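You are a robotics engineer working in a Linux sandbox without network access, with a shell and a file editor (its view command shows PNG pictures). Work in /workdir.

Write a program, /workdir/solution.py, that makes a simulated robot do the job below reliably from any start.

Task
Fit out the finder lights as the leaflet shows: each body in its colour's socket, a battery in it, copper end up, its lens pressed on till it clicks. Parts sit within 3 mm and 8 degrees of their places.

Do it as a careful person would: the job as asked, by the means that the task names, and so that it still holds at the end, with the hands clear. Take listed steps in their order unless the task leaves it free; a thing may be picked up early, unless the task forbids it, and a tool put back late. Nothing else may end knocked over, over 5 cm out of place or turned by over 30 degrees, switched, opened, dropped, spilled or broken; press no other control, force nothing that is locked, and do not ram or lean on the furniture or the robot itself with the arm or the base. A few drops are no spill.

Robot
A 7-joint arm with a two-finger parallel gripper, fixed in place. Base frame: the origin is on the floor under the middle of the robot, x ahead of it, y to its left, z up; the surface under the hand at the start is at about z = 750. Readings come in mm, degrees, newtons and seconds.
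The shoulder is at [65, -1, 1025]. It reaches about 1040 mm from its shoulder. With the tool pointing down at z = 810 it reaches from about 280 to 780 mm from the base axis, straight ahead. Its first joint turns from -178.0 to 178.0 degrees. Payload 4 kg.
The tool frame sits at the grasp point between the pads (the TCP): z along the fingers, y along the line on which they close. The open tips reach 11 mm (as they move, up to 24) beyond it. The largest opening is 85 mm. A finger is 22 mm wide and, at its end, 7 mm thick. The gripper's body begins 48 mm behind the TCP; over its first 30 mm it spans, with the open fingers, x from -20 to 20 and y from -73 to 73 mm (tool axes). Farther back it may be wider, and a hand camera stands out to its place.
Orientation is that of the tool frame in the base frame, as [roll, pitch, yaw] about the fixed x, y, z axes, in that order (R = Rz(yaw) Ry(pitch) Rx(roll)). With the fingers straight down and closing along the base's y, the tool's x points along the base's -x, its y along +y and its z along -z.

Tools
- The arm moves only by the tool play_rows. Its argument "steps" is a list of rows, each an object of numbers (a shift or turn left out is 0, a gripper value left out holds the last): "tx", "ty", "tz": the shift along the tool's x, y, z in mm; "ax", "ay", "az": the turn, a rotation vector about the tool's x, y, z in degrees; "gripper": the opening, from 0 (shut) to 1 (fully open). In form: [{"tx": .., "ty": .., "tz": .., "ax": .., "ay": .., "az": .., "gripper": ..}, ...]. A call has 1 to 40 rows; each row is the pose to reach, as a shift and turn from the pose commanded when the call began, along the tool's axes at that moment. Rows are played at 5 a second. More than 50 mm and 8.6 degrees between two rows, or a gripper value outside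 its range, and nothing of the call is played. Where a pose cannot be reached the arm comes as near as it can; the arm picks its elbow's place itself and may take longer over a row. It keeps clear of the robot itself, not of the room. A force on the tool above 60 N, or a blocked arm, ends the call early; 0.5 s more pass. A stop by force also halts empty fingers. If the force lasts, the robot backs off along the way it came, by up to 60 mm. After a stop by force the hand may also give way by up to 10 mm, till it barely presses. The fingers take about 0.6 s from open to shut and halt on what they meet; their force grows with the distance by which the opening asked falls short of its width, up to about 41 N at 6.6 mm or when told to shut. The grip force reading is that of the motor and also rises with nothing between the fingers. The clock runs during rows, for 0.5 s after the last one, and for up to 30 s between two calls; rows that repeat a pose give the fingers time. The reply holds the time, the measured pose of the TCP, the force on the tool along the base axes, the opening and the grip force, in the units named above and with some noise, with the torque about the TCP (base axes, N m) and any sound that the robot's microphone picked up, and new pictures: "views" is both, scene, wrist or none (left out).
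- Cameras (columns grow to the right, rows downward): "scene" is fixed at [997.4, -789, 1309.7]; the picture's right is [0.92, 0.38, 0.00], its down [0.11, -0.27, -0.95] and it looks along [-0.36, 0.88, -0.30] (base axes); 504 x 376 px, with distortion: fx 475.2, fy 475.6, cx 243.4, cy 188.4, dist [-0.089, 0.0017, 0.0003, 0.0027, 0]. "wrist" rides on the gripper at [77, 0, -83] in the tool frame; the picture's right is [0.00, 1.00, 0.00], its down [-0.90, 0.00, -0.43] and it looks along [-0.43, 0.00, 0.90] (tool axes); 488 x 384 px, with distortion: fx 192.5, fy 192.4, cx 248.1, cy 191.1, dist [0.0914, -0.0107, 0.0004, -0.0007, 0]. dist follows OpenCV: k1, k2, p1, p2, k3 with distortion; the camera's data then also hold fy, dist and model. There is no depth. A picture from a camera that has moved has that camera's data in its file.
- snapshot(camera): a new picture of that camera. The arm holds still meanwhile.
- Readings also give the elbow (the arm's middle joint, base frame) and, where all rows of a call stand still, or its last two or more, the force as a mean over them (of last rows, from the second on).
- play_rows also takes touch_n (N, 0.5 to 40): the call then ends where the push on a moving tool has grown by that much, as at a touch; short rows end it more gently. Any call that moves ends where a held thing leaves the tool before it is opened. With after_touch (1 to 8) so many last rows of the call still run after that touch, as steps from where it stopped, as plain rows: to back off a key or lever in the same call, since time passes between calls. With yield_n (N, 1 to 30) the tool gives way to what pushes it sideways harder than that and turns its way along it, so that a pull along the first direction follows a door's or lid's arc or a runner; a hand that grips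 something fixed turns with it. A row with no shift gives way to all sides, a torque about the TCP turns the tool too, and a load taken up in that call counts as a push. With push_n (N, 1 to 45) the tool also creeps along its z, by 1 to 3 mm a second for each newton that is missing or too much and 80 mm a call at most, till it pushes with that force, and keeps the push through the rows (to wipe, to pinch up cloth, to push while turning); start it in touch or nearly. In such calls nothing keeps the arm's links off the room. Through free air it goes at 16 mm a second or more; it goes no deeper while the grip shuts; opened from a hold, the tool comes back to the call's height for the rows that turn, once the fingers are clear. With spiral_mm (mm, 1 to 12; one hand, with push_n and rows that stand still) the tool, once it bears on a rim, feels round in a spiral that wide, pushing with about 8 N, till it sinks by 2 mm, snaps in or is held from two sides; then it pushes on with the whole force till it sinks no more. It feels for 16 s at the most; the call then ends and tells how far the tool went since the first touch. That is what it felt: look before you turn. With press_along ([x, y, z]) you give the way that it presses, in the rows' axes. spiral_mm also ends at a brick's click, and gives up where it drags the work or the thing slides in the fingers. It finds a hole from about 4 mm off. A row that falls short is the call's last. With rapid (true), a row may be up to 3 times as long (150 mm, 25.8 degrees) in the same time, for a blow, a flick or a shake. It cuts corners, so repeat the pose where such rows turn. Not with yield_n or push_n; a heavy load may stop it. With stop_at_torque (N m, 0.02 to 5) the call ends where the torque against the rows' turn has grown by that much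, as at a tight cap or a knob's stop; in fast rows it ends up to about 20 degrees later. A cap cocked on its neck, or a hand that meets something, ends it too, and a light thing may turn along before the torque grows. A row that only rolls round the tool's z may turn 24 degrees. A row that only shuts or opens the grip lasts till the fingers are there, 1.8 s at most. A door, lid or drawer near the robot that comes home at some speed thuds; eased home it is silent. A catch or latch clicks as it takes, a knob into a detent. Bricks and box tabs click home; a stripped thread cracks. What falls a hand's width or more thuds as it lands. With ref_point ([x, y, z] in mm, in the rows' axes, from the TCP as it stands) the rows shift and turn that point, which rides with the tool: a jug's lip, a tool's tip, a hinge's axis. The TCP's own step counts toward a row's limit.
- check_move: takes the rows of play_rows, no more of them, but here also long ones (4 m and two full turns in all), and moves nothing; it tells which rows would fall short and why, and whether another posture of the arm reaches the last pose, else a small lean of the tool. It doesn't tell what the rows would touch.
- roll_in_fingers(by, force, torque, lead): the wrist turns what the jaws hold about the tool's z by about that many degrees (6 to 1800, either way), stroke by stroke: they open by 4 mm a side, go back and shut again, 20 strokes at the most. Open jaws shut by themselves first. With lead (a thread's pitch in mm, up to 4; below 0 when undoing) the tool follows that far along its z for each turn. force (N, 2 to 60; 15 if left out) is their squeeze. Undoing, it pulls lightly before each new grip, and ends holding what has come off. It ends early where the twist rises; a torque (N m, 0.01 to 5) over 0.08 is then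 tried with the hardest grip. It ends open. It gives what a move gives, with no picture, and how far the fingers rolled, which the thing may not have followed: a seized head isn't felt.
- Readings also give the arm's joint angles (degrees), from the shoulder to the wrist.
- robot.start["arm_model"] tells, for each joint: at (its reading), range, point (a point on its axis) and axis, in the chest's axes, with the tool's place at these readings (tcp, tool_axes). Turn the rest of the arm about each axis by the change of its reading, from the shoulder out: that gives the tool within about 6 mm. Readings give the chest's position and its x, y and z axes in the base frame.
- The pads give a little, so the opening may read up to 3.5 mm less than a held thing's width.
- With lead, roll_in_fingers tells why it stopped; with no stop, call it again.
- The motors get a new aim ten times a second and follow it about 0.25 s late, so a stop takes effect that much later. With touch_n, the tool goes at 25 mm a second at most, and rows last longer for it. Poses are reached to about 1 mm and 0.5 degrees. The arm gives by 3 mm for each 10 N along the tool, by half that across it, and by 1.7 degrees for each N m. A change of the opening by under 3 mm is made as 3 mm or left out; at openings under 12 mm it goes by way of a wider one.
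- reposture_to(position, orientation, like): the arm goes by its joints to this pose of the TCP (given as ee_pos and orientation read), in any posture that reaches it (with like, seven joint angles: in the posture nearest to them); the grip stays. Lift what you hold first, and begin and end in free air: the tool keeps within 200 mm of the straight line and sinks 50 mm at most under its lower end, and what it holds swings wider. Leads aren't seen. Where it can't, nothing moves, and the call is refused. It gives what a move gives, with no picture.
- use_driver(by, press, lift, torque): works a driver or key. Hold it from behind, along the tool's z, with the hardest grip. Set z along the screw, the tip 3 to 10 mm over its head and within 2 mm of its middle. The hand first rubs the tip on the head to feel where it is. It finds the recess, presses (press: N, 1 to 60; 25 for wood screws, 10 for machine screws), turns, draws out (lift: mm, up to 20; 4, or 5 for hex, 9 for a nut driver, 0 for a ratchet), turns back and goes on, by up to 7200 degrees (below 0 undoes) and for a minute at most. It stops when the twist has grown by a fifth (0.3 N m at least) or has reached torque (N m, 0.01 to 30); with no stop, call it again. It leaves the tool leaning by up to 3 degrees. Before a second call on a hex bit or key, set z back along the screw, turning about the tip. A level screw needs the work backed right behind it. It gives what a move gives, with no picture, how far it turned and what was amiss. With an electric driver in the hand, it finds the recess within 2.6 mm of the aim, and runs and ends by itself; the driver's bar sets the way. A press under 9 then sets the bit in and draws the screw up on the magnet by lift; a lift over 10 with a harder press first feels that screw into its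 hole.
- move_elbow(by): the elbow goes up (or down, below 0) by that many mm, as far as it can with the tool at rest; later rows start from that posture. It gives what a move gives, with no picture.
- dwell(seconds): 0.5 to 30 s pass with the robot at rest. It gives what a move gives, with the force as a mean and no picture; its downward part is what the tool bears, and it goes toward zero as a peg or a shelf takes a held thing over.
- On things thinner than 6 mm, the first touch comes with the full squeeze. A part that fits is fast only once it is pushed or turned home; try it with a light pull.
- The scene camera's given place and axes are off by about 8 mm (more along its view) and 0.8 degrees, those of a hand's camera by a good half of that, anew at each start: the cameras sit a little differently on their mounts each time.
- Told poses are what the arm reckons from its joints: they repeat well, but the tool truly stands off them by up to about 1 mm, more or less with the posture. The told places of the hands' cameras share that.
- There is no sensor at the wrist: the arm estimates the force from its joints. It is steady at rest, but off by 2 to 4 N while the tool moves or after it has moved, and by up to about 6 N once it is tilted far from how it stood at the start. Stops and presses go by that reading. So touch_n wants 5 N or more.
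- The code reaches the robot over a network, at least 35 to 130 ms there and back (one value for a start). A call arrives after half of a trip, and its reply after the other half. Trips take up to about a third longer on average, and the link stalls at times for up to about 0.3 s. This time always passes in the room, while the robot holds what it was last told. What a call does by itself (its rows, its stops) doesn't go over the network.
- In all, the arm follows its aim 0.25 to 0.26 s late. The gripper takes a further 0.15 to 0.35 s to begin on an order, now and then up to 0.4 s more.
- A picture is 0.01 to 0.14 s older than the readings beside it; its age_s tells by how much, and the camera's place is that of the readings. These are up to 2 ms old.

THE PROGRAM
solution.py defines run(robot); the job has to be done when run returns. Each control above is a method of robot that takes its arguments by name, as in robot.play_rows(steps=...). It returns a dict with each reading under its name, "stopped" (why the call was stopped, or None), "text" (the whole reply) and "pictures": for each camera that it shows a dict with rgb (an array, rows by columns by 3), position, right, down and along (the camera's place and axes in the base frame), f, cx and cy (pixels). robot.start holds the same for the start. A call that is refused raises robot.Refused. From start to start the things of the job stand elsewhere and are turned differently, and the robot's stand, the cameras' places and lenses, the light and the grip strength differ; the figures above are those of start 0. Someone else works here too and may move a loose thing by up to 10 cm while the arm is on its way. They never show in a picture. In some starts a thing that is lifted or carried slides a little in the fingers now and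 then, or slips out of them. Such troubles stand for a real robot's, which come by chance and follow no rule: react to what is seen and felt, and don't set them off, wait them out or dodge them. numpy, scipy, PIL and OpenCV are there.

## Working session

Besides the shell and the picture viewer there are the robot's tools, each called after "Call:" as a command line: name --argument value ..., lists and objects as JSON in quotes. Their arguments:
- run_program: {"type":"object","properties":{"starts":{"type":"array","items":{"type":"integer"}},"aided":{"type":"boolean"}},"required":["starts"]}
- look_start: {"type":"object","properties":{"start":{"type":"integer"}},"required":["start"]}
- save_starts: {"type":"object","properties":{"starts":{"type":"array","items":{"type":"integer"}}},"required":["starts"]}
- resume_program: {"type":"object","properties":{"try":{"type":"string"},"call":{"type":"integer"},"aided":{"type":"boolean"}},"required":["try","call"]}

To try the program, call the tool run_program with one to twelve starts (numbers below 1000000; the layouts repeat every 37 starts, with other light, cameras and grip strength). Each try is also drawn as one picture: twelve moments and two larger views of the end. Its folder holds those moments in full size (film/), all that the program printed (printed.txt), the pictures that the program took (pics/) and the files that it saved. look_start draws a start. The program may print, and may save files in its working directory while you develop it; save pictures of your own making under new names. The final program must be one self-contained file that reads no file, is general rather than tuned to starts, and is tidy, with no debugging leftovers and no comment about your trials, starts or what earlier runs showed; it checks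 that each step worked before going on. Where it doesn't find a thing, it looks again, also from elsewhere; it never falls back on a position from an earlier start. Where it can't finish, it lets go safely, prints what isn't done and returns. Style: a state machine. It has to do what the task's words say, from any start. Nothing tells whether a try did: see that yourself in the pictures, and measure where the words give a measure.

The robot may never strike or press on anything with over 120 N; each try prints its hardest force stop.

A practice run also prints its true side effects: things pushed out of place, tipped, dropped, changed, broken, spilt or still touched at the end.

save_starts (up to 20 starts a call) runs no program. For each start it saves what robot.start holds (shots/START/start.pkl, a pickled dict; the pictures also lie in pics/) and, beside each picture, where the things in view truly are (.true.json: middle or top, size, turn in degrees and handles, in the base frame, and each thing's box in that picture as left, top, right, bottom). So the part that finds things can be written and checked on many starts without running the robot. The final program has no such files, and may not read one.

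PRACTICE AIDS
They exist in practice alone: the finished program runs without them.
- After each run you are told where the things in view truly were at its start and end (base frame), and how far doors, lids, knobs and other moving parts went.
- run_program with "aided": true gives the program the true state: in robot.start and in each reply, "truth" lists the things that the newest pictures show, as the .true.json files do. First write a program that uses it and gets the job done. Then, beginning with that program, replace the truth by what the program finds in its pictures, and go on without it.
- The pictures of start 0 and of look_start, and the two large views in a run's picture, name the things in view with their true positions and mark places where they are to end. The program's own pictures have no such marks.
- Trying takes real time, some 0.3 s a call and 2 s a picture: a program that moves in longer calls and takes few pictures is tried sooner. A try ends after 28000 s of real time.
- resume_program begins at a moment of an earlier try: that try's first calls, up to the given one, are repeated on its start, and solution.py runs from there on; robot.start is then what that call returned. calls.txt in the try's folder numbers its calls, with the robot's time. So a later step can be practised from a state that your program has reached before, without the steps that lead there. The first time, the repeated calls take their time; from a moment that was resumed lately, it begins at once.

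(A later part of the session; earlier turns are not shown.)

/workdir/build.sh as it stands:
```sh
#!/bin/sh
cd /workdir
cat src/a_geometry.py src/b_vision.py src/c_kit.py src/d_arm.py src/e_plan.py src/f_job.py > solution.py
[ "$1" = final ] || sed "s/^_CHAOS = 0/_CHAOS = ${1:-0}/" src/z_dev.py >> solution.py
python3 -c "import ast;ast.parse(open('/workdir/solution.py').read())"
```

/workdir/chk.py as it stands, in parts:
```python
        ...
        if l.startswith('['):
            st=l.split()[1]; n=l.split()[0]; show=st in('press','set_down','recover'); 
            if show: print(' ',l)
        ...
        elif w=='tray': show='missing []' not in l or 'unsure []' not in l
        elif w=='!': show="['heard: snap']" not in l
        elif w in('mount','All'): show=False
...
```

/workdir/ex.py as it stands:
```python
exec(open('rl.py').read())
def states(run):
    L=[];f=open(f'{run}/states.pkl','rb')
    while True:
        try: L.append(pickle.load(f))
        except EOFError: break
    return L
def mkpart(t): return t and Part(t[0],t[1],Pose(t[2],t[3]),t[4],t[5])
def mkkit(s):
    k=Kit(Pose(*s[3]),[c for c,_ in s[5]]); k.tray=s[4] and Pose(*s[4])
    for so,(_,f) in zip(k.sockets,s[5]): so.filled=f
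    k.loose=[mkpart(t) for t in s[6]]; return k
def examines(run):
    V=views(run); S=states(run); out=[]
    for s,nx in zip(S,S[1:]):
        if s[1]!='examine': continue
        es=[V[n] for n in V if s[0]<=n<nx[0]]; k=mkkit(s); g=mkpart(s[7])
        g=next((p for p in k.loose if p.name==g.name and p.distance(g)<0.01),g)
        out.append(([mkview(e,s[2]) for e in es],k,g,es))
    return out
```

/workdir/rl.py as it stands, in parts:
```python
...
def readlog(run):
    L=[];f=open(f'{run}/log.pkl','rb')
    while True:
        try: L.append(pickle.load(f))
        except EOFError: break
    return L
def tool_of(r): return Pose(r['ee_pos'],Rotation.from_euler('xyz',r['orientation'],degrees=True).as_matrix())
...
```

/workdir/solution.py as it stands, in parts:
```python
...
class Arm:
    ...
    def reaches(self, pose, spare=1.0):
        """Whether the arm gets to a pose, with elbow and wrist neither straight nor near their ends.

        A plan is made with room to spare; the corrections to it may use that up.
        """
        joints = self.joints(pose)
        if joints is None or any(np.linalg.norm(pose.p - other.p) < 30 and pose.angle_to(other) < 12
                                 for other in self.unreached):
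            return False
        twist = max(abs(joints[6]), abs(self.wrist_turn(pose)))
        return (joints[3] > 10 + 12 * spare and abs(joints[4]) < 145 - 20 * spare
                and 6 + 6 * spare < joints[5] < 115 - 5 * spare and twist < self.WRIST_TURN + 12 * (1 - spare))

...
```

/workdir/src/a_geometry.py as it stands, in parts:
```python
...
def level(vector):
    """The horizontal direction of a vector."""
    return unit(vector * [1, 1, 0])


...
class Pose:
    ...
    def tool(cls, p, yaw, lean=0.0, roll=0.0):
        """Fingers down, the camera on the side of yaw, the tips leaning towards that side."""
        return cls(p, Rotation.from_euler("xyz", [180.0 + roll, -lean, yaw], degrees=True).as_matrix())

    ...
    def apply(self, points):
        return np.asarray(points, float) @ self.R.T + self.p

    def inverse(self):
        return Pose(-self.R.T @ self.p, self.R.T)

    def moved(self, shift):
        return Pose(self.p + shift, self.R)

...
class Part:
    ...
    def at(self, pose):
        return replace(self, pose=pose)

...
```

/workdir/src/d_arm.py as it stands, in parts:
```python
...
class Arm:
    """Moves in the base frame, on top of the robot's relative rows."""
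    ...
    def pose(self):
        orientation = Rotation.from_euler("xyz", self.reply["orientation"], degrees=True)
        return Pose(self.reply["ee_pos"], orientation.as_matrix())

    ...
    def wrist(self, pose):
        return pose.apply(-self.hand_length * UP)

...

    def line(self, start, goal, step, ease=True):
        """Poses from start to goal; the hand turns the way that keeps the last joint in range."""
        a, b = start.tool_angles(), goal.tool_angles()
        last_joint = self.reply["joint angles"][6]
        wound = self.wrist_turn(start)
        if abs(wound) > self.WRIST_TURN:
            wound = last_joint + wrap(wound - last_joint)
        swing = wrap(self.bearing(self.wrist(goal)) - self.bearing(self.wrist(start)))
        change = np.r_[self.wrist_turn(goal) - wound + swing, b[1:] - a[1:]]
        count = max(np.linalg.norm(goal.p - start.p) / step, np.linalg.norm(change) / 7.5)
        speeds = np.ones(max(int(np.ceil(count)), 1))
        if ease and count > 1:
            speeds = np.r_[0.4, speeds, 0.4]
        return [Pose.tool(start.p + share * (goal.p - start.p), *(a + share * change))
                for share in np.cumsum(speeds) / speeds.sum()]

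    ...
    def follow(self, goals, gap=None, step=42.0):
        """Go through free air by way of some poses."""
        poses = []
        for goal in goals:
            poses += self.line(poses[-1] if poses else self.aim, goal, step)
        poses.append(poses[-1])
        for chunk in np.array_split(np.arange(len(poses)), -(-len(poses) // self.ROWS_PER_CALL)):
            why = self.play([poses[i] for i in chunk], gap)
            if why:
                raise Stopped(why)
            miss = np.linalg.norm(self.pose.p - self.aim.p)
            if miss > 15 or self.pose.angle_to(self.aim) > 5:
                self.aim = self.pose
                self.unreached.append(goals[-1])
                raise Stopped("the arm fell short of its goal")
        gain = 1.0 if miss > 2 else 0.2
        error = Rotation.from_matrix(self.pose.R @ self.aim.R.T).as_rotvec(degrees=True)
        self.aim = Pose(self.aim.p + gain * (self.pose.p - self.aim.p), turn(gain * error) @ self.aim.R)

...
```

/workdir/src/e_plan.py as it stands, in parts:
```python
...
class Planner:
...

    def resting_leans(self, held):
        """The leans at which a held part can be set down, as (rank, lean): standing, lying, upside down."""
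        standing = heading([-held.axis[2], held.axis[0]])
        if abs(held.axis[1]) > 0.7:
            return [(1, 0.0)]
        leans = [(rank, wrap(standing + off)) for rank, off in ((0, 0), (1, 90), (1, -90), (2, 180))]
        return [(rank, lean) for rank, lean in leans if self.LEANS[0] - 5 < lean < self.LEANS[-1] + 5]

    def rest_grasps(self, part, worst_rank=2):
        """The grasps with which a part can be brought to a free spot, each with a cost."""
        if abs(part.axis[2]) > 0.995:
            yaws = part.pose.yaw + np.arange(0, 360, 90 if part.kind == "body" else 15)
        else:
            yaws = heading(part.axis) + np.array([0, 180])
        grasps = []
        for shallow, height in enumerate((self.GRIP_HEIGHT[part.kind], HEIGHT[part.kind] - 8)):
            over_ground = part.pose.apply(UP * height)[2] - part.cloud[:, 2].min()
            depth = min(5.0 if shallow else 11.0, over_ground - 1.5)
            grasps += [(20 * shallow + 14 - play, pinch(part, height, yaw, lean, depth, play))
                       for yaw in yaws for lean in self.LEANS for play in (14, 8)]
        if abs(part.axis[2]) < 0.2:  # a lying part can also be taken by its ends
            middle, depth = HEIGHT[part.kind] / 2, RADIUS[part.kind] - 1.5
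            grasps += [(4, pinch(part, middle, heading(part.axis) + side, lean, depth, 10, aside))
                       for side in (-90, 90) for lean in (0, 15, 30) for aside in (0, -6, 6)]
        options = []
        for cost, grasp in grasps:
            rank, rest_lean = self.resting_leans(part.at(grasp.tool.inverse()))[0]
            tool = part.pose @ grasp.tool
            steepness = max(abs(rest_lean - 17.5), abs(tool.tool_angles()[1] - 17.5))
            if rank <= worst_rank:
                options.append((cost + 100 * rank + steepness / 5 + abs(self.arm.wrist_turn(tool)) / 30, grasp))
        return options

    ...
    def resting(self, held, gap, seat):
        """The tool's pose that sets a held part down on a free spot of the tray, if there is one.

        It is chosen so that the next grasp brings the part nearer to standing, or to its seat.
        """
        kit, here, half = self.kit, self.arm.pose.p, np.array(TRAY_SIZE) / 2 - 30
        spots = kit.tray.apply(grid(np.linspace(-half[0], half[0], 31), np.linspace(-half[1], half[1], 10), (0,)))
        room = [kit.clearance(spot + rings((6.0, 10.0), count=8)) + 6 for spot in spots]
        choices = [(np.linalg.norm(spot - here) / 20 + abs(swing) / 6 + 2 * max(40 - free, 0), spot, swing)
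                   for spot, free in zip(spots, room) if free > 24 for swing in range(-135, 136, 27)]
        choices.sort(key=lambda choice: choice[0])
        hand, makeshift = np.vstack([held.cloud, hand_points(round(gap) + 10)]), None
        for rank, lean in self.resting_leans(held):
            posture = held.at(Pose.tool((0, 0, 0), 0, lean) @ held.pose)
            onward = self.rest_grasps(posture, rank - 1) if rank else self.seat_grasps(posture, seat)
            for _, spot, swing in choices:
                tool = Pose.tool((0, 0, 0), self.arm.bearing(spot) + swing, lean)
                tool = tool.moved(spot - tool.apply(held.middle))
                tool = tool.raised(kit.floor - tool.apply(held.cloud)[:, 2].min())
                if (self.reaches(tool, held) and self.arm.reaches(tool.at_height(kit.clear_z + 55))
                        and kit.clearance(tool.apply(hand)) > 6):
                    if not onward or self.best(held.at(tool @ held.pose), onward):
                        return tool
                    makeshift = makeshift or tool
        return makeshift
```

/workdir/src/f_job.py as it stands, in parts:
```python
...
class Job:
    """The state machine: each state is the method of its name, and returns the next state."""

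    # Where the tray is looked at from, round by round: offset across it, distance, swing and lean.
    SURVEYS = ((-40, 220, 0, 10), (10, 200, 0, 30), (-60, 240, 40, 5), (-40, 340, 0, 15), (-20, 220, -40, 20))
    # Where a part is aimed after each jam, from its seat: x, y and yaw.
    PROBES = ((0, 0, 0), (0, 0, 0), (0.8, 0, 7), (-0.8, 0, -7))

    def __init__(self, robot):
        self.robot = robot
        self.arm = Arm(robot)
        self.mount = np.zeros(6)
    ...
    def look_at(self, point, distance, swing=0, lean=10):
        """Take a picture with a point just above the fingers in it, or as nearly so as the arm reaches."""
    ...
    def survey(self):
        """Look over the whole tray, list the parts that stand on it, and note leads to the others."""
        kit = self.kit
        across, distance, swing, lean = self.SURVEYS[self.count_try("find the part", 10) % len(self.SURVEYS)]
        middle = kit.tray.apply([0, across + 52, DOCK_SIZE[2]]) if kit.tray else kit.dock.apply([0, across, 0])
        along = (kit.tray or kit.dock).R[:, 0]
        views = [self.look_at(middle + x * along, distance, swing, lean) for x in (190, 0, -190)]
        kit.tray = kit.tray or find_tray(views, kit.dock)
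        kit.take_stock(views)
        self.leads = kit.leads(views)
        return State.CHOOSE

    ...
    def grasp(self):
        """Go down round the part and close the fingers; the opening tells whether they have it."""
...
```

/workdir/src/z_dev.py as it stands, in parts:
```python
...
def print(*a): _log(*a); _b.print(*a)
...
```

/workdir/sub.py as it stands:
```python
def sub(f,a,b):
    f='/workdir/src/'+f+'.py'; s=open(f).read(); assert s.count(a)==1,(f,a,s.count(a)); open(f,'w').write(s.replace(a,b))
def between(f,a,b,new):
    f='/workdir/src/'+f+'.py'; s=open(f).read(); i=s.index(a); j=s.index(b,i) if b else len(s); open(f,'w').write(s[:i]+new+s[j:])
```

```bash
cd /workdir && sed -i "s/show=st in('press','set_down','recover')/show=st in('press','recover')/; s/elif w=='!':/elif w=='!!' and 'chaos' in l: show=False\n        elif w=='!':/" chk.py && W=125 python3 chk.py runs/013_start17 | sed 's/measure .* -> /measure -> /' | head -60
```

```text
== runs/013_start17
  [114] purple body | CHAOS drop purple body at [-174.35   61.92  116.43]
  [118] recover
  [122] purple body | tray [ -0.17 -53.82 -29.77] loose 10 min 0.68 unsure ['battery'] missing ['purple body']
  [122] purple body | lead purple body [299.4 739.9 753.9] tilt 0 head 0.0 s 0.61
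  [128] purple body | measure -> purple body [307.7 734.8 769.3] tilt 70 head 62.3 s 0.73 (3
  [134] purple body | plan purple body seat False [62.34 25.  ] rel -77 w 30.2 o 44
  [139] purple body | resting [-171.54   -3.4    33.07] [-7.28  5.53] tilt 90
  [139] purple body | feel 6 left 4.0 side [0.36 0.53] F [0.2, -0.3, 0.2]
  [145] purple body | measure -> purple body [249.  643.8 763.8] tilt 90 head -5.9 s 0.90
  [151] purple body | plan purple body seat False [ -5.9 -20. ] rel 61 w 29.6 o 44
  [156] purple body | resting [-159.85  -55.09   28.54] [127.25 -19.27] tilt 90
  [156] purple body | ! 158 set_down ['out of reach, approached as far as the arm can: row 6 (row 6: joint 4 at its end (1 is at the shoulder); sho
  [156] purple body | !! Stopped the arm fell short of its goal
  [159] recover
  [161] purple body | resting [-156.67  -20.57   28.08] [ -7.85 -19.26] tilt 90
  [161] purple body | feel 6 left 1.5 side [ 0.31 -0.02] F [-0.4, -1.5, 4.5]
  [166] purple body | measure -> purple body [252.4 627.2 764.5] tilt 90 head -8.1 s 0.86 
  [172] purple body | plan purple body seat False [ -8.14 -20.  ] rel 56 w 29.1 o 43
  [177] purple body | resting [-159.78  -26.21   28.34] [152.85 -18.52] tilt 90
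  [177] purple body | ! 179 set_down ['out of reach, approached as far as the arm can: row 6 (row 6: joint 4 at its end (1 is at the shoulder); sho
  [177] purple body | !! Stopped the arm fell short of its goal
  [180] recover
  [181] purple body | resting [-157.52  -20.73   28.13] [ -7.85 -18.36] tilt 90
  [181] purple body | feel 6 left 1.6 side [0.22 0.79] F [0.4, -1.1, 3.1]
  [186] purple body | measure -> purple body [251.8 628.  764.7] tilt 90 head -7.4 s 0.74 
  [192] purple body | plan purple body seat False [ -7.38 -20.  ] rel 54 w 28.8 o 43
  [197] purple body | resting [-172.56   -6.84   30.71] [17.83 69.95] tilt 0
  [197] purple body | feel 6 left 4.0 side [0.01 0.63] F [1.6, -2.9, 10.4]
  [253] battery seat | CHAOS drop battery at [ -0.33 -59.86 143.33]
  [253] battery seat | ! 255 align ['heard: thud'] [344.1, 485.9, 895.3] 22.4
  [253] battery seat | ! 256 align ['heard: thud, thud, thud, thud'] [344.1, 485.9, 895.3] 0.0
  [257] recover
  [260] battery seat | tray [ -0.31 -54.05 -29.92] loose 6 min 0.88 unsure [] missing ['battery']
  [260] battery seat | lead battery [404.6 405.2 745.1] tilt 0 head 0.0 s 0.77
  [266] battery seat | measure -> battery [405.6 423.5 774.6] tilt 0 head 0.0 s 0.49 (9s)
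  [296] battery seat | tray [ -0.37 -54.17 -29.83] loose 5 min 0.88 unsure [] missing ['battery']
  [302] battery seat | tray [ -0.37 -54.17 -29.83] loose 5 min 0.86 unsure [] missing ['battery']
  [308] battery seat | tray [ -0.37 -54.17 -29.83] loose 5 min 0.66 unsure ['blue lens'] missing ['battery']
  [314] battery seat | tray [ -0.37 -54.17 -29.83] loose 5 min 0.59 unsure ['red lens'] missing ['battery']
  [320] battery seat | tray [ -0.37 -54.17 -29.83] loose 5 min 0.78 unsure [] missing ['battery']
  [326] battery seat | tray [ -0.37 -54.17 -29.83] loose 5 min 0.88 unsure [] missing ['battery']
  [332] battery seat | tray [ -0.37 -54.17 -29.83] loose 5 min 0.86 unsure [] missing ['battery']
  [338] battery seat | tray [ -0.37 -54.17 -29.83] loose 5 min 0.69 unsure ['blue lens'] missing ['battery']
  [344] battery seat | tray [ -0.37 -54.17 -29.83] loose 5 min 0.59 unsure ['red lens'] missing ['battery']
  [350] battery seat | tray [ -0.37 -54.17 -29.83] loose 5 min 0.79 unsure [] missing ['battery']
  [356] battery seat | !! GiveUp too many attempts to find the part
  [374] yellow lens | CHAOS drop yellow lens at [146.84  44.6  124.93]
  [378] recover
  [388] yellow lens | find_again None
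  [390] yellow lens | tray [ -0.34 -54.   -29.85] loose 3 min 0.67 unsure ['yellow lens'] missing []
  [396] yellow lens | measure -> yellow lens [464.8 370.1 764.6] tilt 90 head 12.8 s 0.89
  [402] yellow lens | plan yellow lens seat False [ 12.84 -30.  ] rel -0 w 26.0 o 40
  [407] yellow lens | resting [-172.78  -20.16   21.64] [18.48 61.63] tilt 0
  [407] yellow lens | feel 6 left 1.7 side [ 0.4  -0.11] F [-1.9, -0.1, 7.0]
  [465] blue lens | Not done: the purple light lacks its battery, lens. too many attempts to find the part
```

```bash
cd /workdir && W=160 python3 chk.py runs/013_start21 runs/013_start3 | sed 's/measure .* -> /measure -> /; s/side .*//' | cut -c1-130 | head -80
```

```text
== runs/013_start21
  [42] red body | see_in_hand True d [ 0.39  1.17 -3.13] rot [ 0.03 -1.97  0.7 ] s 0.84 gap 24.0
  [114] purple body | CHAOS drop purple body at [-90.48  42.39 122.19]
  [118] recover
  [121] purple body | tray [ -1.98 -53.97 -29.92] loose 10 min 0.88 unsure [] missing ['purple body']
  [121] purple body | lead purple body [702.2 328.  756.3] tilt 0 head 0.0 s 0.70
  [127] purple body | measure -> purple body [697.2 329.8 762.8] tilt 90 head 168.0 s 0.87 (2s)
  [133] purple body | plan purple body seat False [167.98 -20.  ] rel 66 w 29.9 o 44
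  [139] purple body | resting [-199.81   44.13   30.48] [-11.73  68.6 ] tilt 1
  [139] purple body | feel 6 left 4.0 
  [219] battery seat | CHAOS drop battery at [ 90.44 -60.34  97.89]
  [223] recover
  [227] battery seat | tray [ -2.55 -53.9  -30.13] loose 6 min 0.48 unsure ['battery'] missing []
  [233] battery seat | measure -> battery [448.4 209.8 777.5] tilt 95 head 79.0 s 0.33 (11s)
  [239] battery seat | plan battery seat False [-11.02  -0.  ] rel -90 w 43.0 o 53
  [239] battery seat | find_again battery [448.  209.8 777.5] tilt 95 head 80.7 s 0.47 off 0.4 turned 1.7
  [244] battery seat | resting [-153.88  -20.36   24.09] [44.16 -0.  ] tilt 95
  [244] battery seat | feel 6 left 0.3 
  [251] battery seat | measure -> battery [474.  398.9 761. ] tilt 90 head 134.2 s 0.55 (5s)
  [257] battery seat | plan battery seat False [134.23 -30.  ] rel -0 w 14.0 o 28
  [263] battery seat | resting [-202.13  -28.39   36.52] [-7.61 59.4 ] tilt 0
  [263] battery seat | feel 6 left 3.8 
  [308] yellow lens | CHAOS drop yellow lens at [123.82  39.73 124.89]
  [312] recover
  [316] yellow lens | tray [ -2.33 -53.91 -29.79] loose 3 min 0.88 unsure [] missing ['yellow lens']
  [316] yellow lens | lead yellow lens [408.3  82.3 756.4] tilt 0 head 0.0 s 0.79
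  [322] yellow lens | measure -> yellow lens [415.1  90.  766.9] tilt 90 head -70.0 s 0.88
  [328] yellow lens | plan yellow lens seat False [20.01 -0.  ] rel 90 w 27.0 o 37
  [333] yellow lens | resting [165.86 -37.6   22.22] [12. -0.] tilt 90
  [333] yellow lens | feel 6 left 0.3 
  [339] yellow lens | measure -> yellow lens [454.9  82.7 766.6] tilt 90 head -80.6 s 0.84
  [345] yellow lens | plan yellow lens seat False [-80.62 -30.  ] rel -0 w 26.0 o 40
  [351] yellow lens | resting [-186.64   26.93   21.  ] [-11.84  62.66] tilt 0
  [351] yellow lens | feel 6 left 0.9 
  [373] yellow lens | feel 8 left 6.4 
== runs/013_start3
  [32] red body | CHAOS drop red body at [-162.33   -1.45  122.02]
  [36] recover
  [37] red body | tray [ -0. -52. -30.] loose 14 min 0.58 unsure [] missing ['red body']
  [37] red body | lead red body [257.4 669.1 756.6] tilt 0 head 0.0 s 0.52
  [43] red body | measure -> red body [253.9 670.4 771.7] tilt 91 head 38.1 s 0.63 (3s)
  [49] red body | plan red body seat False [128.06  -0.  ] rel 22 w 40.4 o 50
  [54] red body | resting [-167.22   -7.28   24.85] [78.2 -0. ] tilt 91
  [54] red body | feel 6 left 6.1 
  [60] red body | measure -> red body [194.3 642.5 771. ] tilt 90 head -11.3 s 0.77
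  [66] red body | plan red body seat False [-11.35 -25.  ] rel -50 w 28.2 o 42
  [71] red body | resting [-179.46    6.81   38.2 ] [133.76  65.  ] tilt 1
  [71] red body | feel 6 left 7.8 
  [132] green body | measure -> None
  [233] battery seat | CHAOS drop battery at [ 88.87 -52.01 143.82]
  [237] recover
  [238] battery seat | tray [ -0.06 -52.14 -29.93] loose 5 min 0.86 unsure [] missing ['battery']
  [238] battery seat | lead battery [396.4 393.3 747.5] tilt 0 head 0.0 s 0.72
  [244] battery seat | measure -> battery [380.7 400.6 761.1] tilt 90 head -28.4 s 0.48 (9s)
  [250] battery seat | plan battery seat False [-28.4 -25. ] rel 0 w 14.0 o 22
  [250] battery seat | find_again battery [381.4 400.6 761. ] tilt 90 head -30.0 s 0.63 off 0.7 turned 1.6
  [255] battery seat | resting [-173.89  -44.16   35.54] [25.02 63.16] tilt 0
  [255] battery seat | feel 6 left 4.0 
  [300] yellow lens | CHAOS drop yellow lens at [237.91  61.88  71.52]
  [304] recover
  [314] yellow lens | find_again yellow lens [472.6 404.1 767.2] tilt 0 head -49.8 s 0.57 off 8.3 turned 0.0
  [316] yellow lens | measure -> yellow lens [476.6 406.1 768.1] tilt 180 head -144.6 s 0.70
  [322] yellow lens | plan yellow lens seat False [ 75. -25.] rel 105 w 26.0 o 40
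  [327] yellow lens | resting [-176.93   -0.77   20.31] [-3.58 64.45] tilt 90
  [327] yellow lens | feel 6 left 0.3 
  [334] yellow lens | measure -> yellow lens [205.6 652.1 767.1] tilt 90 head -3.8 s 0.87
  [340] yellow lens | plan yellow lens seat False [ -3.81 -25.  ] rel 0 w 26.0 o 40
  [340] yellow lens | find_again yellow lens [205.9 652.  767.1] tilt 90 head -3.2 s 0.58 off 0.3 turned 0.6
  [345] yellow lens | resting [-175.07    6.42   24.62] [22.67 65.77] tilt 0
  [345] yellow lens | feel 6 left 3.4 
```

```bash
cd /workdir && python3 - <<'EOF'
from sub import *
sub('e_plan','''    def resting_leans(self, held):''','''    def resting_leans(self, held, slack):''')
sub('e_plan','if self.LEANS[0] - 5 < lean < self.LEANS[-1] + 5]','if self.LEANS[0] - slack < lean < self.LEANS[-1] + slack]')
sub('e_plan','self.resting_leans(part.at(grasp.tool.inverse()))[0]','self.resting_leans(part.at(grasp.tool.inverse()), slack=5.5)[0]')
sub('e_plan','in self.resting_leans(held):','in self.resting_leans(held, slack=10):')
sub('d_arm','''    def line(self, start''','''    def drawn_in(self, pose):
        """A pose, moved towards the robot as far as it takes for the arm to reach it."""
        reach, longest = self.wrist(pose) - self.shoulder, 0.995 * (self.upper_arm + self.forearm)
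        excess = np.linalg.norm(reach[:2]) - np.sqrt(max(longest ** 2 - reach[2] ** 2, 0.0))
        return pose.moved(-max(excess, 0.0) * level(reach))

    def line(self, start''')
sub('d_arm','''            poses += self.line(poses[-1] if poses else self.aim, goal, step)
''','''            poses += map(self.drawn_in, self.line(poses[-1] if poses else self.aim, goal, step))
''')
between('f_job','        middle = kit.tray.apply([0, across','        kit.tray = kit.tray or','''        views = [self.look_at(kit.dock.apply([along, across, 0]), distance, swing, lean) for along in (190, 0, -190)]
''')
sub('f_job','# Where the tray is looked at from, round by round: offset across it, distance, swing and lean.','# How the tray is looked at, round by round: offset across the dock, distance, swing and lean.')
EOF
./build.sh; grep -n "slack" src/e_plan.py
```

```text
84:    def resting_leans(self, held, slack):
90:        return [(rank, lean) for rank, lean in leans if self.LEANS[0] - slack < lean < self.LEANS[-1] + slack]
110:            rank, rest_lean = self.resting_leans(part.at(grasp.tool.inverse()), slack=5.5)[0]
132:        for rank, lean in self.resting_leans(held, slack=10):
```

```bash
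cd /workdir && cat > t8.py <<'EOF'
exec(open('ex.py').read())
for run in ('runs/013_start17','runs/011_start19','runs/011_start35','runs/011_start1','runs/013_start3'):
    L=readlog(run)
    class R: start=L[0][3]
    arm=Arm(R); A=[]
    for e in L:
        r=e[3]
        if 'joint angles' in r:
            p=tool_of(r); f=np.linalg.norm(arm.wrist(p)-arm.shoulder)/(arm.upper_arm+arm.forearm); A.append((r['joint angles'][3],f))
    A=np.array(sorted(A)); print(run,[(a,round(f,4),round(np.cos(np.radians(a/2)),4)) for a,f in A[[0,2,5,12,30]].tolist()])
EOF
python3 t8.py | sed 's/np.float64//g'
```

```text
runs/013_start17 [(2.0, 0.9996, (0.9998)), (2.2, 0.9996, (0.9998)), (21.7, 0.9815, (0.9821)), (29.2, 0.966, (0.9677)), (35.9, 0.9506, (0.9513))]
runs/011_start19 [(22.2, 0.9821, (0.9813)), (26.6, 0.9744, (0.9732)), (30.8, 0.9652, (0.9641)), (32.3, 0.9628, (0.9605)), (39.4, 0.9434, (0.9415))]
runs/011_start35 [(27.3, 0.9721, (0.9718)), (29.5, 0.9678, (0.967)), (29.8, 0.9656, (0.9664)), (35.5, 0.9532, (0.9524)), (41.4, 0.9369, (0.9354))]
runs/011_start1 [(26.3, 0.9733, (0.9738)), (28.4, 0.9692, (0.9694)), (30.0, 0.9661, (0.9659)), (35.7, 0.9525, (0.9519)), (42.2, 0.9352, (0.933))]
runs/013_start3 [(25.5, 0.9752, (0.9753)), (28.1, 0.9711, (0.9701)), (30.2, 0.9668, (0.9655)), (31.9, 0.9614, (0.9615)), (38.2, 0.9446, (0.9449))]
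```

```bash
cd /workdir && python3 - <<'EOF'
from sub import *
sub('d_arm','joints[3] > 10 + 12 * spare','joints[3] > 13 + 9 * spare')
EOF
./build.sh; grep -n "^_CHAOS" solution.py
```

```text
1569:_CHAOS = 0
```

Call:
run_program --starts '[100,101,102,103,104,105,106,107]' --aided true

```text
start 100: the program ran to its end; ended at 412 s after 242 calls; force stops 0; side effects: none; picture: runs/014_start100/film.png
truly, at the start (base frame, mm): red light body middle [136.0, 574.0, 774.0], turned -10.0 degrees; battery middle [177.0, 443.0, 778.0], turned 45.0 degrees; yellow light body middle [116.0, 506.0, 774.0], turned -95.0 degrees; battery middle [208.0, 412.0, 778.0], turned 45.0 degrees; green light body middle [157.0, 638.0, 774.0], turned 35.0 degrees; battery middle [239.0, 380.0, 778.0], turned 45.0 degrees; blue light body middle [73.0, 550.0, 774.0], turned -65.0 degrees; battery middle [270.0, 349.0, 778.0], turned 45.0 degrees; purple light body middle [203.0, 593.0, 774.0], turned -120.0 degrees; battery middle [301.0, 318.0, 778.0], turned 45.0 degrees; red lens middle [365.0, 255.0, 767.0], turned 45.0 degrees; yellow lens middle [495.0, 300.0, 767.0], turned 45.0 degrees; green lens middle [407.0, 212.0, 767.0], turned 45.0 degrees; blue lens middle [430.0, 277.0, 767.0], turned 45.0 degrees; purple lens middle [453.0, 342.0, 767.0], turned 45.0 degrees; kit tray middle [283.0, 424.0, 760.0], turned -45.0 degrees
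truly, at the end (base frame, mm): red light body middle [255.0, 533.0, 786.0], turned -45.0 degrees; yellow light body middle [289.0, 499.0, 786.0], turned -45.0 degrees; green light body middle [322.0, 464.0, 786.0], turned -43.0 degrees; blue light body middle [357.0, 431.0, 786.0], turned -46.0 degrees; purple light body middle [391.0, 397.0, 786.0], turned -45.0 degrees; red lens middle [253.0, 531.0, 815.0], turned 45.0 degrees; yellow lens middle [287.0, 497.0, 815.0], turned -12.0 degrees; green lens middle [320.0, 463.0, 815.0], turned 90.0 degrees; blue lens middle [355.0, 429.0, 815.0], turned 45.0 degrees; purple lens middle [389.0, 395.0, 815.0], turned 45.0 degrees; charging dock middle [320.0, 462.0, 769.0], turned -45.0 degrees; kit tray middle [283.0, 425.0, 760.0], turned -45.0 degrees; pen button middle [533.0, 368.0, 755.0], slid to -0.0 (shut 0.0, open 5.0); full paper roll middle [449.0, 637.0, 778.0], turned 105.0 degrees; ballpoint pen middle [567.0, 428.0, 755.0], turned -28.0 degrees; label printer middle [595.0, 597.0, 775.0], turned -35.0 degrees
truly, parts that move: pen button slides from 0 (shut) to 5 (open) mm: -0 at the start, -0 to -0 on the way, -0 at the end
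All five lights are fitted out.
t 412 {}

start 101: the program ran to its end; ended at 394 s after 242 calls; force stops 0; side effects: none; picture: runs/014_start101/film.png
truly, at the start (base frame, mm): red light body middle [207.0, 645.0, 774.0], turned -10.0 degrees; battery middle [247.0, 513.0, 778.0], turned 45.0 degrees; yellow light body middle [186.0, 577.0, 774.0], turned -95.0 degrees; battery middle [279.0, 482.0, 778.0], turned 45.0 degrees; green light body middle [228.0, 709.0, 774.0], turned 35.0 degrees; battery middle [310.0, 451.0, 778.0], turned 45.0 degrees; blue light body middle [144.0, 620.0, 774.0], turned -65.0 degrees; battery middle [341.0, 420.0, 778.0], turned 45.0 degrees; purple light body middle [274.0, 663.0, 774.0], turned -120.0 degrees; battery middle [372.0, 389.0, 778.0], turned 45.0 degrees; red lens middle [436.0, 325.0, 767.0], turned 45.0 degrees; yellow lens middle [566.0, 371.0, 767.0], turned 45.0 degrees; green lens middle [478.0, 283.0, 767.0], turned 45.0 degrees; blue lens middle [501.0, 348.0, 767.0], turned 45.0 degrees; purple lens middle [523.0, 413.0, 767.0], turned 45.0 degrees; kit tray middle [354.0, 495.0, 760.0], turned -45.0 degrees
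truly, at the end (base frame, mm): red light body middle [325.0, 603.0, 786.0], turned -44.0 degrees; yellow light body middle [359.0, 569.0, 786.0], turned -44.0 degrees; green light body middle [393.0, 535.0, 786.0], turned -44.0 degrees; blue light body middle [427.0, 501.0, 786.0], turned -45.0 degrees; purple light body middle [461.0, 467.0, 786.0], turned -45.0 degrees; red lens middle [323.0, 601.0, 815.0], turned 45.0 degrees; yellow lens middle [357.0, 567.0, 815.0], turned 90.0 degrees; green lens middle [391.0, 533.0, 815.0], turned 90.0 degrees; blue lens middle [425.0, 499.0, 815.0], turned 45.0 degrees; purple lens middle [459.0, 466.0, 815.0], turned 45.0 degrees; charging dock middle [391.0, 533.0, 769.0], turned -45.0 degrees; kit tray middle [354.0, 495.0, 760.0], turned -45.0 degrees; pen button middle [604.0, 438.0, 755.0], slid to -0.0 (shut 0.0, open 5.0); full paper roll middle [520.0, 708.0, 778.0], turned 105.0 degrees; ballpoint pen middle [638.0, 499.0, 755.0], turned -28.0 degrees; printer feed button middle [626.0, 644.0, 796.0], slid to -0.0 (shut 0.0, open 2.0)
truly, parts that move: pen button slides from 0 (shut) to 5 (open) mm: -0 at the start, -0 to -0 on the way, -0 at the end; printer feed button slides from 0 (shut) to 2 (open) mm: -0 at the start, -0 to -0 on the way, -0 at the end
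All five lights are fitted out.
t 394 {}

start 102: the program ran to its end; ended at 410 s after 243 calls; force stops 0; side effects: none; picture: runs/014_start102/film.png
truly, at the start (base frame, mm): red light body middle [552.0, 509.0, 774.0], turned -55.0 degrees; battery middle [488.0, 388.0, 778.0], turned 0.0 degrees; yellow light body middle [490.0, 476.0, 774.0], turned -140.0 degrees; battery middle [488.0, 344.0, 778.0], turned 0.0 degrees; green light body middle [613.0, 540.0, 774.0], turned -10.0 degrees; battery middle [488.0, 300.0, 778.0], turned 0.0 degrees; blue light body middle [490.0, 537.0, 774.0], turned -110.0 degrees; battery middle [488.0, 256.0, 778.0], turned 0.0 degrees; purple light body middle [613.0, 475.0, 774.0], turned -165.0 degrees; battery middle [488.0, 212.0, 778.0], turned 0.0 degrees; red lens middle [488.0, 122.0, 767.0], turned 0.0 degrees; yellow lens middle [612.0, 62.0, 767.0], turned 0.0 degrees; green lens middle [488.0, 62.0, 767.0], turned 0.0 degrees; blue lens middle [550.0, 92.0, 767.0], turned 0.0 degrees; purple lens middle [612.0, 122.0, 767.0], turned 0.0 degrees; kit tray middle [550.0, 300.0, 760.0], turned -90.0 degrees
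truly, at the end (base frame, mm): red light body middle [606.0, 397.0, 786.0], turned -90.0 degrees; yellow light body middle [606.0, 349.0, 786.0], turned -90.0 degrees; green light body middle [606.0, 301.0, 786.0], turned -89.0 degrees; blue light body middle [606.0, 253.0, 786.0], turned -90.0 degrees; purple light body middle [606.0, 205.0, 786.0], turned -91.0 degrees; red lens middle [603.0, 397.0, 815.0], turned 0.0 degrees; yellow lens middle [603.0, 349.0, 815.0], turned -45.0 degrees; green lens middle [603.0, 301.0, 815.0], turned -45.0 degrees; blue lens middle [603.0, 253.0, 815.0], turned 0.0 degrees; purple lens middle [604.0, 205.0, 815.0], turned 0.0 degrees; charging dock middle [603.0, 301.0, 769.0], turned -90.0 degrees; kit tray middle [550.0, 300.0, 760.0], turned -90.0 degrees; pen button middle [687.0, 83.0, 755.0], slid to -0.0 (shut 0.0, open 5.0); ballpoint pen middle [754.0, 102.0, 755.0], turned -73.0 degrees; full paper roll middle [818.0, 333.0, 778.0], turned 60.0 degrees; printer feed button middle [848.0, 213.0, 796.0], slid to -0.0 (shut 0.0, open 2.0)
truly, parts that move: pen button slides from 0 (shut) to 5 (open) mm: -0 at the start, -0 to -0 on the way, -0 at the end; printer feed button slides from 0 (shut) to 2 (open) mm: -0 at the start, -0 to -0 on the way, -0 at the end
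All five lights are fitted out.
t 410 {}

start 103: the program ran to its end; ended at 417 s after 242 calls; force stops 0; side effects: none; picture: runs/014_start103/film.png
truly, at the start (base frame, mm): red light body middle [171.0, 680.0, 774.0], turned -10.0 degrees; battery middle [212.0, 549.0, 778.0], turned 45.0 degrees; yellow light body middle [151.0, 612.0, 774.0], turned -95.0 degrees; battery middle [243.0, 518.0, 778.0], turned 45.0 degrees; green light body middle [192.0, 745.0, 774.0], turned 35.0 degrees; battery middle [274.0, 487.0, 778.0], turned 45.0 degrees; blue light body middle [108.0, 656.0, 774.0], turned -65.0 degrees; battery middle [305.0, 455.0, 778.0], turned 45.0 degrees; purple light body middle [238.0, 699.0, 774.0], turned -120.0 degrees; battery middle [336.0, 424.0, 778.0], turned 45.0 degrees; red lens middle [400.0, 361.0, 767.0], turned 45.0 degrees; yellow lens middle [530.0, 406.0, 767.0], turned 45.0 degrees; green lens middle [443.0, 318.0, 767.0], turned 45.0 degrees; blue lens middle [465.0, 383.0, 767.0], turned 45.0 degrees; purple lens middle [488.0, 449.0, 767.0], turned 45.0 degrees
truly, at the end (base frame, mm): red light body middle [290.0, 638.0, 786.0], turned -45.0 degrees; yellow light body middle [323.0, 604.0, 786.0], turned -44.0 degrees; green light body middle [358.0, 571.0, 786.0], turned -46.0 degrees; blue light body middle [392.0, 537.0, 786.0], turned -45.0 degrees; purple light body middle [426.0, 503.0, 786.0], turned -46.0 degrees; red lens middle [288.0, 637.0, 815.0], turned 45.0 degrees; yellow lens middle [322.0, 603.0, 815.0], turned 90.0 degrees; green lens middle [356.0, 569.0, 815.0], turned -15.0 degrees; blue lens middle [390.0, 535.0, 815.0], turned 45.0 degrees; purple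 lens middle [424.0, 501.0, 815.0], turned 45.0 degrees; charging dock middle [355.0, 568.0, 769.0], turned -45.0 degrees; kit tray middle [318.0, 531.0, 760.0], turned -45.0 degrees; pen button middle [568.0, 474.0, 755.0], slid to -0.0 (shut 0.0, open 5.0); full paper roll middle [484.0, 743.0, 778.0], turned 105.0 degrees; ballpoint pen middle [602.0, 534.0, 755.0], turned -28.0 degrees; printer power button middle [621.0, 658.0, 796.0], slid to -0.0 (shut 0.0, open 2.0)
truly, parts that move: pen button slides from 0 (shut) to 5 (open) mm: -0 at the start, -0 to -0 on the way, -0 at the end; printer power button slides from 0 (shut) to 2 (open) mm: -0 at the start, -0 to -0 on the way, -0 at the end
All five lights are fitted out.
t 416 {}

start 104: the program ran to its end; ended at 408 s after 243 calls; force stops 0; side effects: none; picture: runs/014_start104/film.png
truly, at the start (base frame, mm): red light body middle [652.0, 359.0, 774.0], turned -55.0 degrees; battery middle [588.0, 238.0, 778.0], turned 0.0 degrees; yellow light body middle [590.0, 326.0, 774.0], turned -140.0 degrees; battery middle [588.0, 194.0, 778.0], turned 0.0 degrees; green light body middle [713.0, 390.0, 774.0], turned -10.0 degrees; battery middle [588.0, 150.0, 778.0], turned 0.0 degrees; blue light body middle [590.0, 387.0, 774.0], turned -110.0 degrees; battery middle [588.0, 106.0, 778.0], turned 0.0 degrees; purple light body middle [713.0, 325.0, 774.0], turned -165.0 degrees; battery middle [588.0, 62.0, 778.0], turned 0.0 degrees; red lens middle [588.0, -28.0, 767.0], turned 0.0 degrees; yellow lens middle [712.0, -88.0, 767.0], turned 0.0 degrees; green lens middle [588.0, -88.0, 767.0], turned 0.0 degrees; blue lens middle [650.0, -58.0, 767.0], turned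 0.0 degrees; purple lens middle [712.0, -28.0, 767.0], turned 0.0 degrees; kit tray middle [650.0, 150.0, 760.0], turned -90.0 degrees
truly, at the end (base frame, mm): red light body middle [706.0, 246.0, 786.0], turned -91.0 degrees; yellow light body middle [706.0, 198.0, 786.0], turned -89.0 degrees; green light body middle [706.0, 150.0, 786.0], turned -90.0 degrees; blue light body middle [705.0, 102.0, 786.0], turned -90.0 degrees; purple light body middle [706.0, 54.0, 786.0], turned -90.0 degrees; red lens middle [704.0, 246.0, 815.0], turned 0.0 degrees; yellow lens middle [703.0, 198.0, 815.0], turned -45.0 degrees; green lens middle [704.0, 150.0, 815.0], turned -60.0 degrees; blue lens middle [703.0, 102.0, 815.0], turned 0.0 degrees; purple lens middle [704.0, 54.0, 815.0], turned 0.0 degrees; charging dock middle [703.0, 150.0, 769.0], turned -90.0 degrees; kit tray middle [650.0, 150.0, 760.0], turned -90.0 degrees; pen button middle [787.0, -67.0, 755.0], slid to -0.0 (shut 0.0, open 5.0); full paper roll middle [918.0, 183.0, 778.0], turned 60.0 degrees; ballpoint pen middle [854.0, -48.0, 755.0], turned -73.0 degrees; printer feed button middle [948.0, 63.0, 796.0], slid to -0.0 (shut 0.0, open 2.0)
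truly, parts that move: pen button slides from 0 (shut) to 5 (open) mm: -0 at the start, -0 to -0 on the way, -0 at the end; printer feed button slides from 0 (shut) to 2 (open) mm: -0 at the start, -0 to -0 on the way, -0 at the end
All five lights are fitted out.
t 408 {}

start 105: the program ran to its end; ended at 396 s after 242 calls; force stops 0; side effects: none; picture: runs/014_start105/film.png
truly, at the start (base frame, mm): red light body middle [171.0, 680.0, 774.0], turned -10.0 degrees; battery middle [212.0, 549.0, 778.0], turned 45.0 degrees; yellow light body middle [151.0, 612.0, 774.0], turned -95.0 degrees; battery middle [243.0, 518.0, 778.0], turned 45.0 degrees; green light body middle [192.0, 745.0, 774.0], turned 35.0 degrees; battery middle [274.0, 487.0, 778.0], turned 45.0 degrees; blue light body middle [108.0, 656.0, 774.0], turned -65.0 degrees; battery middle [305.0, 455.0, 778.0], turned 45.0 degrees; purple light body middle [238.0, 699.0, 774.0], turned -120.0 degrees; battery middle [336.0, 424.0, 778.0], turned 45.0 degrees; red lens middle [400.0, 361.0, 767.0], turned 45.0 degrees; yellow lens middle [530.0, 406.0, 767.0], turned 45.0 degrees; green lens middle [443.0, 318.0, 767.0], turned 45.0 degrees; blue lens middle [465.0, 383.0, 767.0], turned 45.0 degrees; purple lens middle [488.0, 449.0, 767.0], turned 45.0 degrees
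truly, at the end (base frame, mm): red light body middle [290.0, 638.0, 786.0], turned -44.0 degrees; yellow light body middle [324.0, 604.0, 786.0], turned -45.0 degrees; green light body middle [357.0, 570.0, 786.0], turned -44.0 degrees; blue light body middle [391.0, 536.0, 786.0], turned -44.0 degrees; purple light body middle [426.0, 503.0, 786.0], turned -46.0 degrees; red lens middle [288.0, 637.0, 815.0], turned 45.0 degrees; yellow lens middle [322.0, 603.0, 815.0], turned 0.0 degrees; green lens middle [356.0, 569.0, 815.0], turned 90.0 degrees; blue lens middle [390.0, 535.0, 815.0], turned 45.0 degrees; purple lens middle [424.0, 501.0, 815.0], turned 45.0 degrees; charging dock middle [355.0, 568.0, 769.0], turned -45.0 degrees; kit tray middle [318.0, 531.0, 760.0], turned -45.0 degrees; pen button middle [568.0, 474.0, 755.0], slid to -0.0 (shut 0.0, open 5.0); full paper roll middle [484.0, 743.0, 778.0], turned 105.0 degrees; ballpoint pen middle [602.0, 534.0, 755.0], turned -28.0 degrees; printer feed button middle [590.0, 680.0, 796.0], slid to -0.0 (shut 0.0, open 2.0)
truly, parts that move: pen button slides from 0 (shut) to 5 (open) mm: -0 at the start, -0 to -0 on the way, -0 at the end; printer feed button slides from 0 (shut) to 2 (open) mm: -0 at the start, -0 to -0 on the way, -0 at the end
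All five lights are fitted out.
t 396 {}

start 106: the program ran to its end; ended at 408 s after 243 calls; force stops 0; side effects: none; picture: runs/014_start106/film.png
truly, at the start (base frame, mm): red light body middle [136.0, 645.0, 774.0], turned -10.0 degrees; battery middle [177.0, 513.0, 778.0], turned 45.0 degrees; yellow light body middle [115.0, 577.0, 774.0], turned -95.0 degrees; battery middle [208.0, 482.0, 778.0], turned 45.0 degrees; green light body middle [157.0, 709.0, 774.0], turned 35.0 degrees; battery middle [239.0, 451.0, 778.0], turned 45.0 degrees; blue light body middle [73.0, 621.0, 774.0], turned -65.0 degrees; battery middle [270.0, 420.0, 778.0], turned 45.0 degrees; purple light body middle [203.0, 664.0, 774.0], turned -120.0 degrees; battery middle [301.0, 389.0, 778.0], turned 45.0 degrees; red lens middle [365.0, 325.0, 767.0], turned 45.0 degrees; yellow lens middle [495.0, 371.0, 767.0], turned 45.0 degrees; green lens middle [407.0, 283.0, 767.0], turned 45.0 degrees; blue lens middle [430.0, 348.0, 767.0], turned 45.0 degrees; purple lens middle [452.0, 413.0, 767.0], turned 45.0 degrees; pen button middle [533.0, 439.0, 755.0], slid to -0.0 (shut 0.0, open 5.0)
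truly, at the end (base frame, mm): red light body middle [254.0, 603.0, 786.0], turned -44.0 degrees; yellow light body middle [288.0, 569.0, 786.0], turned -45.0 degrees; green light body middle [322.0, 535.0, 786.0], turned -44.0 degrees; blue light body middle [356.0, 501.0, 786.0], turned -44.0 degrees; purple light body middle [390.0, 468.0, 786.0], turned -44.0 degrees; red lens middle [252.0, 601.0, 815.0], turned 45.0 degrees; yellow lens middle [286.0, 567.0, 815.0], turned 90.0 degrees; green lens middle [320.0, 533.0, 815.0], turned -15.0 degrees; blue lens middle [354.0, 500.0, 815.0], turned 46.0 degrees; purple lens middle [388.0, 466.0, 815.0], turned 45.0 degrees; charging dock middle [320.0, 533.0, 769.0], turned -45.0 degrees; kit tray middle [283.0, 496.0, 760.0], turned -45.0 degrees; pen button middle [533.0, 439.0, 755.0], slid to -0.0 (shut 0.0, open 5.0); full paper roll middle [449.0, 708.0, 778.0], turned 105.0 degrees; ballpoint pen middle [567.0, 499.0, 755.0], turned -28.0 degrees; printer feed button middle [555.0, 645.0, 796.0], slid to -0.0 (shut 0.0, open 2.0)
truly, parts that move: pen button slides from 0 (shut) to 5 (open) mm: -0 at the start, -0 to -0 on the way, -0 at the end; printer feed button slides from 0 (shut) to 2 (open) mm: -0 at the start, -0 to -0 on the way, -0 at the end
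All five lights are fitted out.
t 408 {}

start 107: the program ran to its end; ended at 437 s after 256 calls; force stops 0; side effects: none; picture: runs/014_start107/film.png
truly, at the start (base frame, mm): red light body middle [136.0, 645.0, 774.0], turned -10.0 degrees; battery middle [177.0, 513.0, 778.0], turned 45.0 degrees; yellow light body middle [115.0, 577.0, 774.0], turned -95.0 degrees; battery middle [208.0, 482.0, 778.0], turned 45.0 degrees; green light body middle [157.0, 709.0, 774.0], turned 35.0 degrees; battery middle [239.0, 451.0, 778.0], turned 45.0 degrees; blue light body middle [73.0, 621.0, 774.0], turned -65.0 degrees; battery middle [270.0, 420.0, 778.0], turned 45.0 degrees; purple light body middle [203.0, 664.0, 774.0], turned -120.0 degrees; battery middle [301.0, 389.0, 778.0], turned 45.0 degrees; red lens middle [365.0, 325.0, 767.0], turned 45.0 degrees; yellow lens middle [495.0, 371.0, 767.0], turned 45.0 degrees; green lens middle [407.0, 283.0, 767.0], turned 45.0 degrees; blue lens middle [430.0, 348.0, 767.0], turned 45.0 degrees; purple lens middle [452.0, 413.0, 767.0], turned 45.0 degrees; kit tray middle [283.0, 495.0, 760.0], turned -45.0 degrees
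truly, at the end (base frame, mm): red light body middle [253.0, 603.0, 786.0], turned -44.0 degrees; yellow light body middle [288.0, 569.0, 786.0], turned -44.0 degrees; green light body middle [322.0, 535.0, 786.0], turned -44.0 degrees; blue light body middle [356.0, 501.0, 786.0], turned -45.0 degrees; purple light body middle [390.0, 467.0, 786.0], turned -45.0 degrees; red lens middle [251.0, 601.0, 815.0], turned 45.0 degrees; yellow lens middle [286.0, 567.0, 815.0], turned 90.0 degrees; green lens middle [320.0, 533.0, 815.0], turned 91.0 degrees; blue lens middle [354.0, 500.0, 815.0], turned 45.0 degrees; purple lens middle [388.0, 465.0, 815.0], turned 45.0 degrees; charging dock middle [320.0, 533.0, 769.0], turned -45.0 degrees; kit tray middle [283.0, 496.0, 760.0], turned -45.0 degrees; pen button middle [533.0, 439.0, 755.0], slid to -0.0 (shut 0.0, open 5.0); full paper roll middle [449.0, 708.0, 778.0], turned 105.0 degrees; ballpoint pen middle [567.0, 499.0, 755.0], turned -28.0 degrees; printer feed button middle [555.0, 645.0, 796.0], slid to -0.0 (shut 0.0, open 2.0)
truly, parts that move: pen button slides from 0 (shut) to 5 (open) mm: -0 at the start, -0 to -0 on the way, -0 at the end; printer feed button slides from 0 (shut) to 2 (open) mm: -0 at the start, -0 to -0 on the way, -0 at the end
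All five lights are fitted out.
t 436 {'examine': 1, 'approach': 1, 'grasp': 1}
```

```bash
cd /workdir && cp solution.py old/dev_014.py && W=140 python3 chk.py runs/014_* | cut -c1-170; grep -c "heard: snap" runs/014_*/debug.txt | tr '\n' ' '
```

```text
== runs/014_start100
  [204] green lens | feel 8 left 6.3 side [0.75 0.45] F [-0.6, -0.3, -0.1]
== runs/014_start101
== runs/014_start102
== runs/014_start103
== runs/014_start104
== runs/014_start105
  [15]  | tray [  0. -54. -30.] loose 14 min 0.65 unsure [] missing ['blue body']
  [15]  | lead blue body [ 93.7 650.4 756. ] tilt 0 head 0.0 s 0.66
== runs/014_start106
== runs/014_start107
  [82] green body | see_in_hand True d [-1.92 -1.08 -3.12] rot [ 0.12 -2.42 -0.45] s 0.74 gap 23.9
runs/014_start100/debug.txt:5 runs/014_start101/debug.txt:5 runs/014_start102/debug.txt:5 runs/014_start103/debug.txt:5 runs/014_start104/debug.txt:5 runs/014_start105/debug.txt:5 runs/014_start106/debug.txt:5 runs/014_start107/debug.txt:5 
```

```bash
cd /workdir && awk '/^\[6[0-9]\]/{p=1} /^\[8[5-9]\]/{p=0} p' runs/014_start107/debug.txt | cut -c1-150 | tail -22; python3 - <<'EOF'
exec(open('ex.py').read())
L=readlog('runs/014_start107')
for e in L[64:74]:
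    r=e[3]; print(e[0],e[1],e[4],r.get('ee_pos'),r.get('finger_gap'),r.get('wrist_force'),r.get('stopped'),[(t['centre'],t['yaw'],t['tilt']) for t in r.get('truth') or [] if t['name']=='green light body'])
EOF
sed -n 5,12p runs/014_start105/debug.txt | cut -c1-160
```

```text
[61] grasp
  feel 9 left 0.0 side [-0.36  0.42] F [0.3, 0.6, 0.2] 
[64] align
  see_in_hand True d [ 1.15 -0.96  0.75] rot [-0.06 -0.11  0.16] s 0.94 gap 23.9 
  dock [ 0.27 -0.15 -0.26] 0.01 1.0
[66] insert
  feel 8 left 1.6 side [0.34 0.31] F [0.5, 0.9, 3.5] 
[69] verify
  shows_seated True yellow body [ 0.25  0.12 -0.37] s 0.92 
[71] examine
  measure green body [158.1 708.4 773.8] tilt 0 head 85.8 s 0.70 -> green body [158.  708.3 773.7] tilt 0 head 124.6 s 0.78 (4s)
[77] approach
  plan green body seat True [124.57   5.  ] rel -0 w 25.0 o 39 
  find_again green body [157.8 708.6 773.7] tilt 0 head 124.5 s 0.97 off 0.3 turned 0.1 
[79] grasp
  feel 9 left -0.7 side [0.07 0.03] F [-1.1, -0.9, 1.3] 
[82] align
  see_in_hand True d [-1.92 -1.08 -3.12] rot [ 0.12 -2.42 -0.45] s 0.74 gap 23.9 
  dock [-0.25 -0.06  0.06] 0.01 1.0
[84] insert
  feel 8 left -0.0 side [ 0.26 -0.06] F [0.7, 0.8, 0.4] 
64 play_rows align [246.3, 527.9, 860.8] 23.9 [-1.3, 1.2, 0.4] None [([157.0, 709.0, 774.0], 35.0, 0)]
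65 snapshot align None None None None [([157.0, 709.0, 774.0], 35.0, 0)]
66 play_rows insert [285.5, 565.2, 833.0] 23.9 [0.0, 0.3, 0.7] None [([157.0, 709.0, 774.0], 35.0, 0)]
67 play_rows insert [285.8, 565.7, 810.5] 23.9 [0.5, 0.9, 3.5] None [([157.0, 709.0, 774.0], 35.0, 0)]
68 play_rows insert [285.8, 565.6, 809.1] 34.5 [0.9, 1.8, 0.0] None [([157.0, 709.0, 774.0], 35.0, 0)]
69 play_rows verify [271.9, 551.6, 848.9] 34.5 [1.3, 0.8, -0.2] None [([157.0, 709.0, 774.0], 35.0, 0)]
70 snapshot verify None None None None [([157.0, 709.0, 774.0], 35.0, 0)]
71 play_rows examine [83.6, 629.6, 837.7] 85.1 [1.1, 1.1, -0.6] None [([157.0, 709.0, 774.0], 35.0, 0)]
72 snapshot examine None None None None [([157.0, 709.0, 774.0], 35.0, 0)]
73 play_rows examine [204.9, 613.5, 838.4] 85.1 [-1.7, 0.4, -0.9] None [([157.0, 709.0, 774.0], 35.0, 0)]
  tray [  0. -54. -30.] loose 14 min 0.65 unsure [] missing ['blue body']
  lead blue body [ 93.7 650.4 756. ] tilt 0 head 0.0 s 0.66
[21] examine
  measure blue body [ 93.7 650.4 756. ] tilt 0 head 0.0 s 0.66 -> blue body [105.3 653.7 773.5] tilt 0 head 23.9 s 0.83 (4s)
[27] examine
  measure red body [170.1 676.6 773.5] tilt 0 head 150.0 s 0.92 -> red body [170.3 676.4 773.5] tilt 0 head 78.7 s 0.88 (3s)
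[33] approach
  plan red body seat True [78.69 -0.  ] rel 0 w 25.0 o 39 
```

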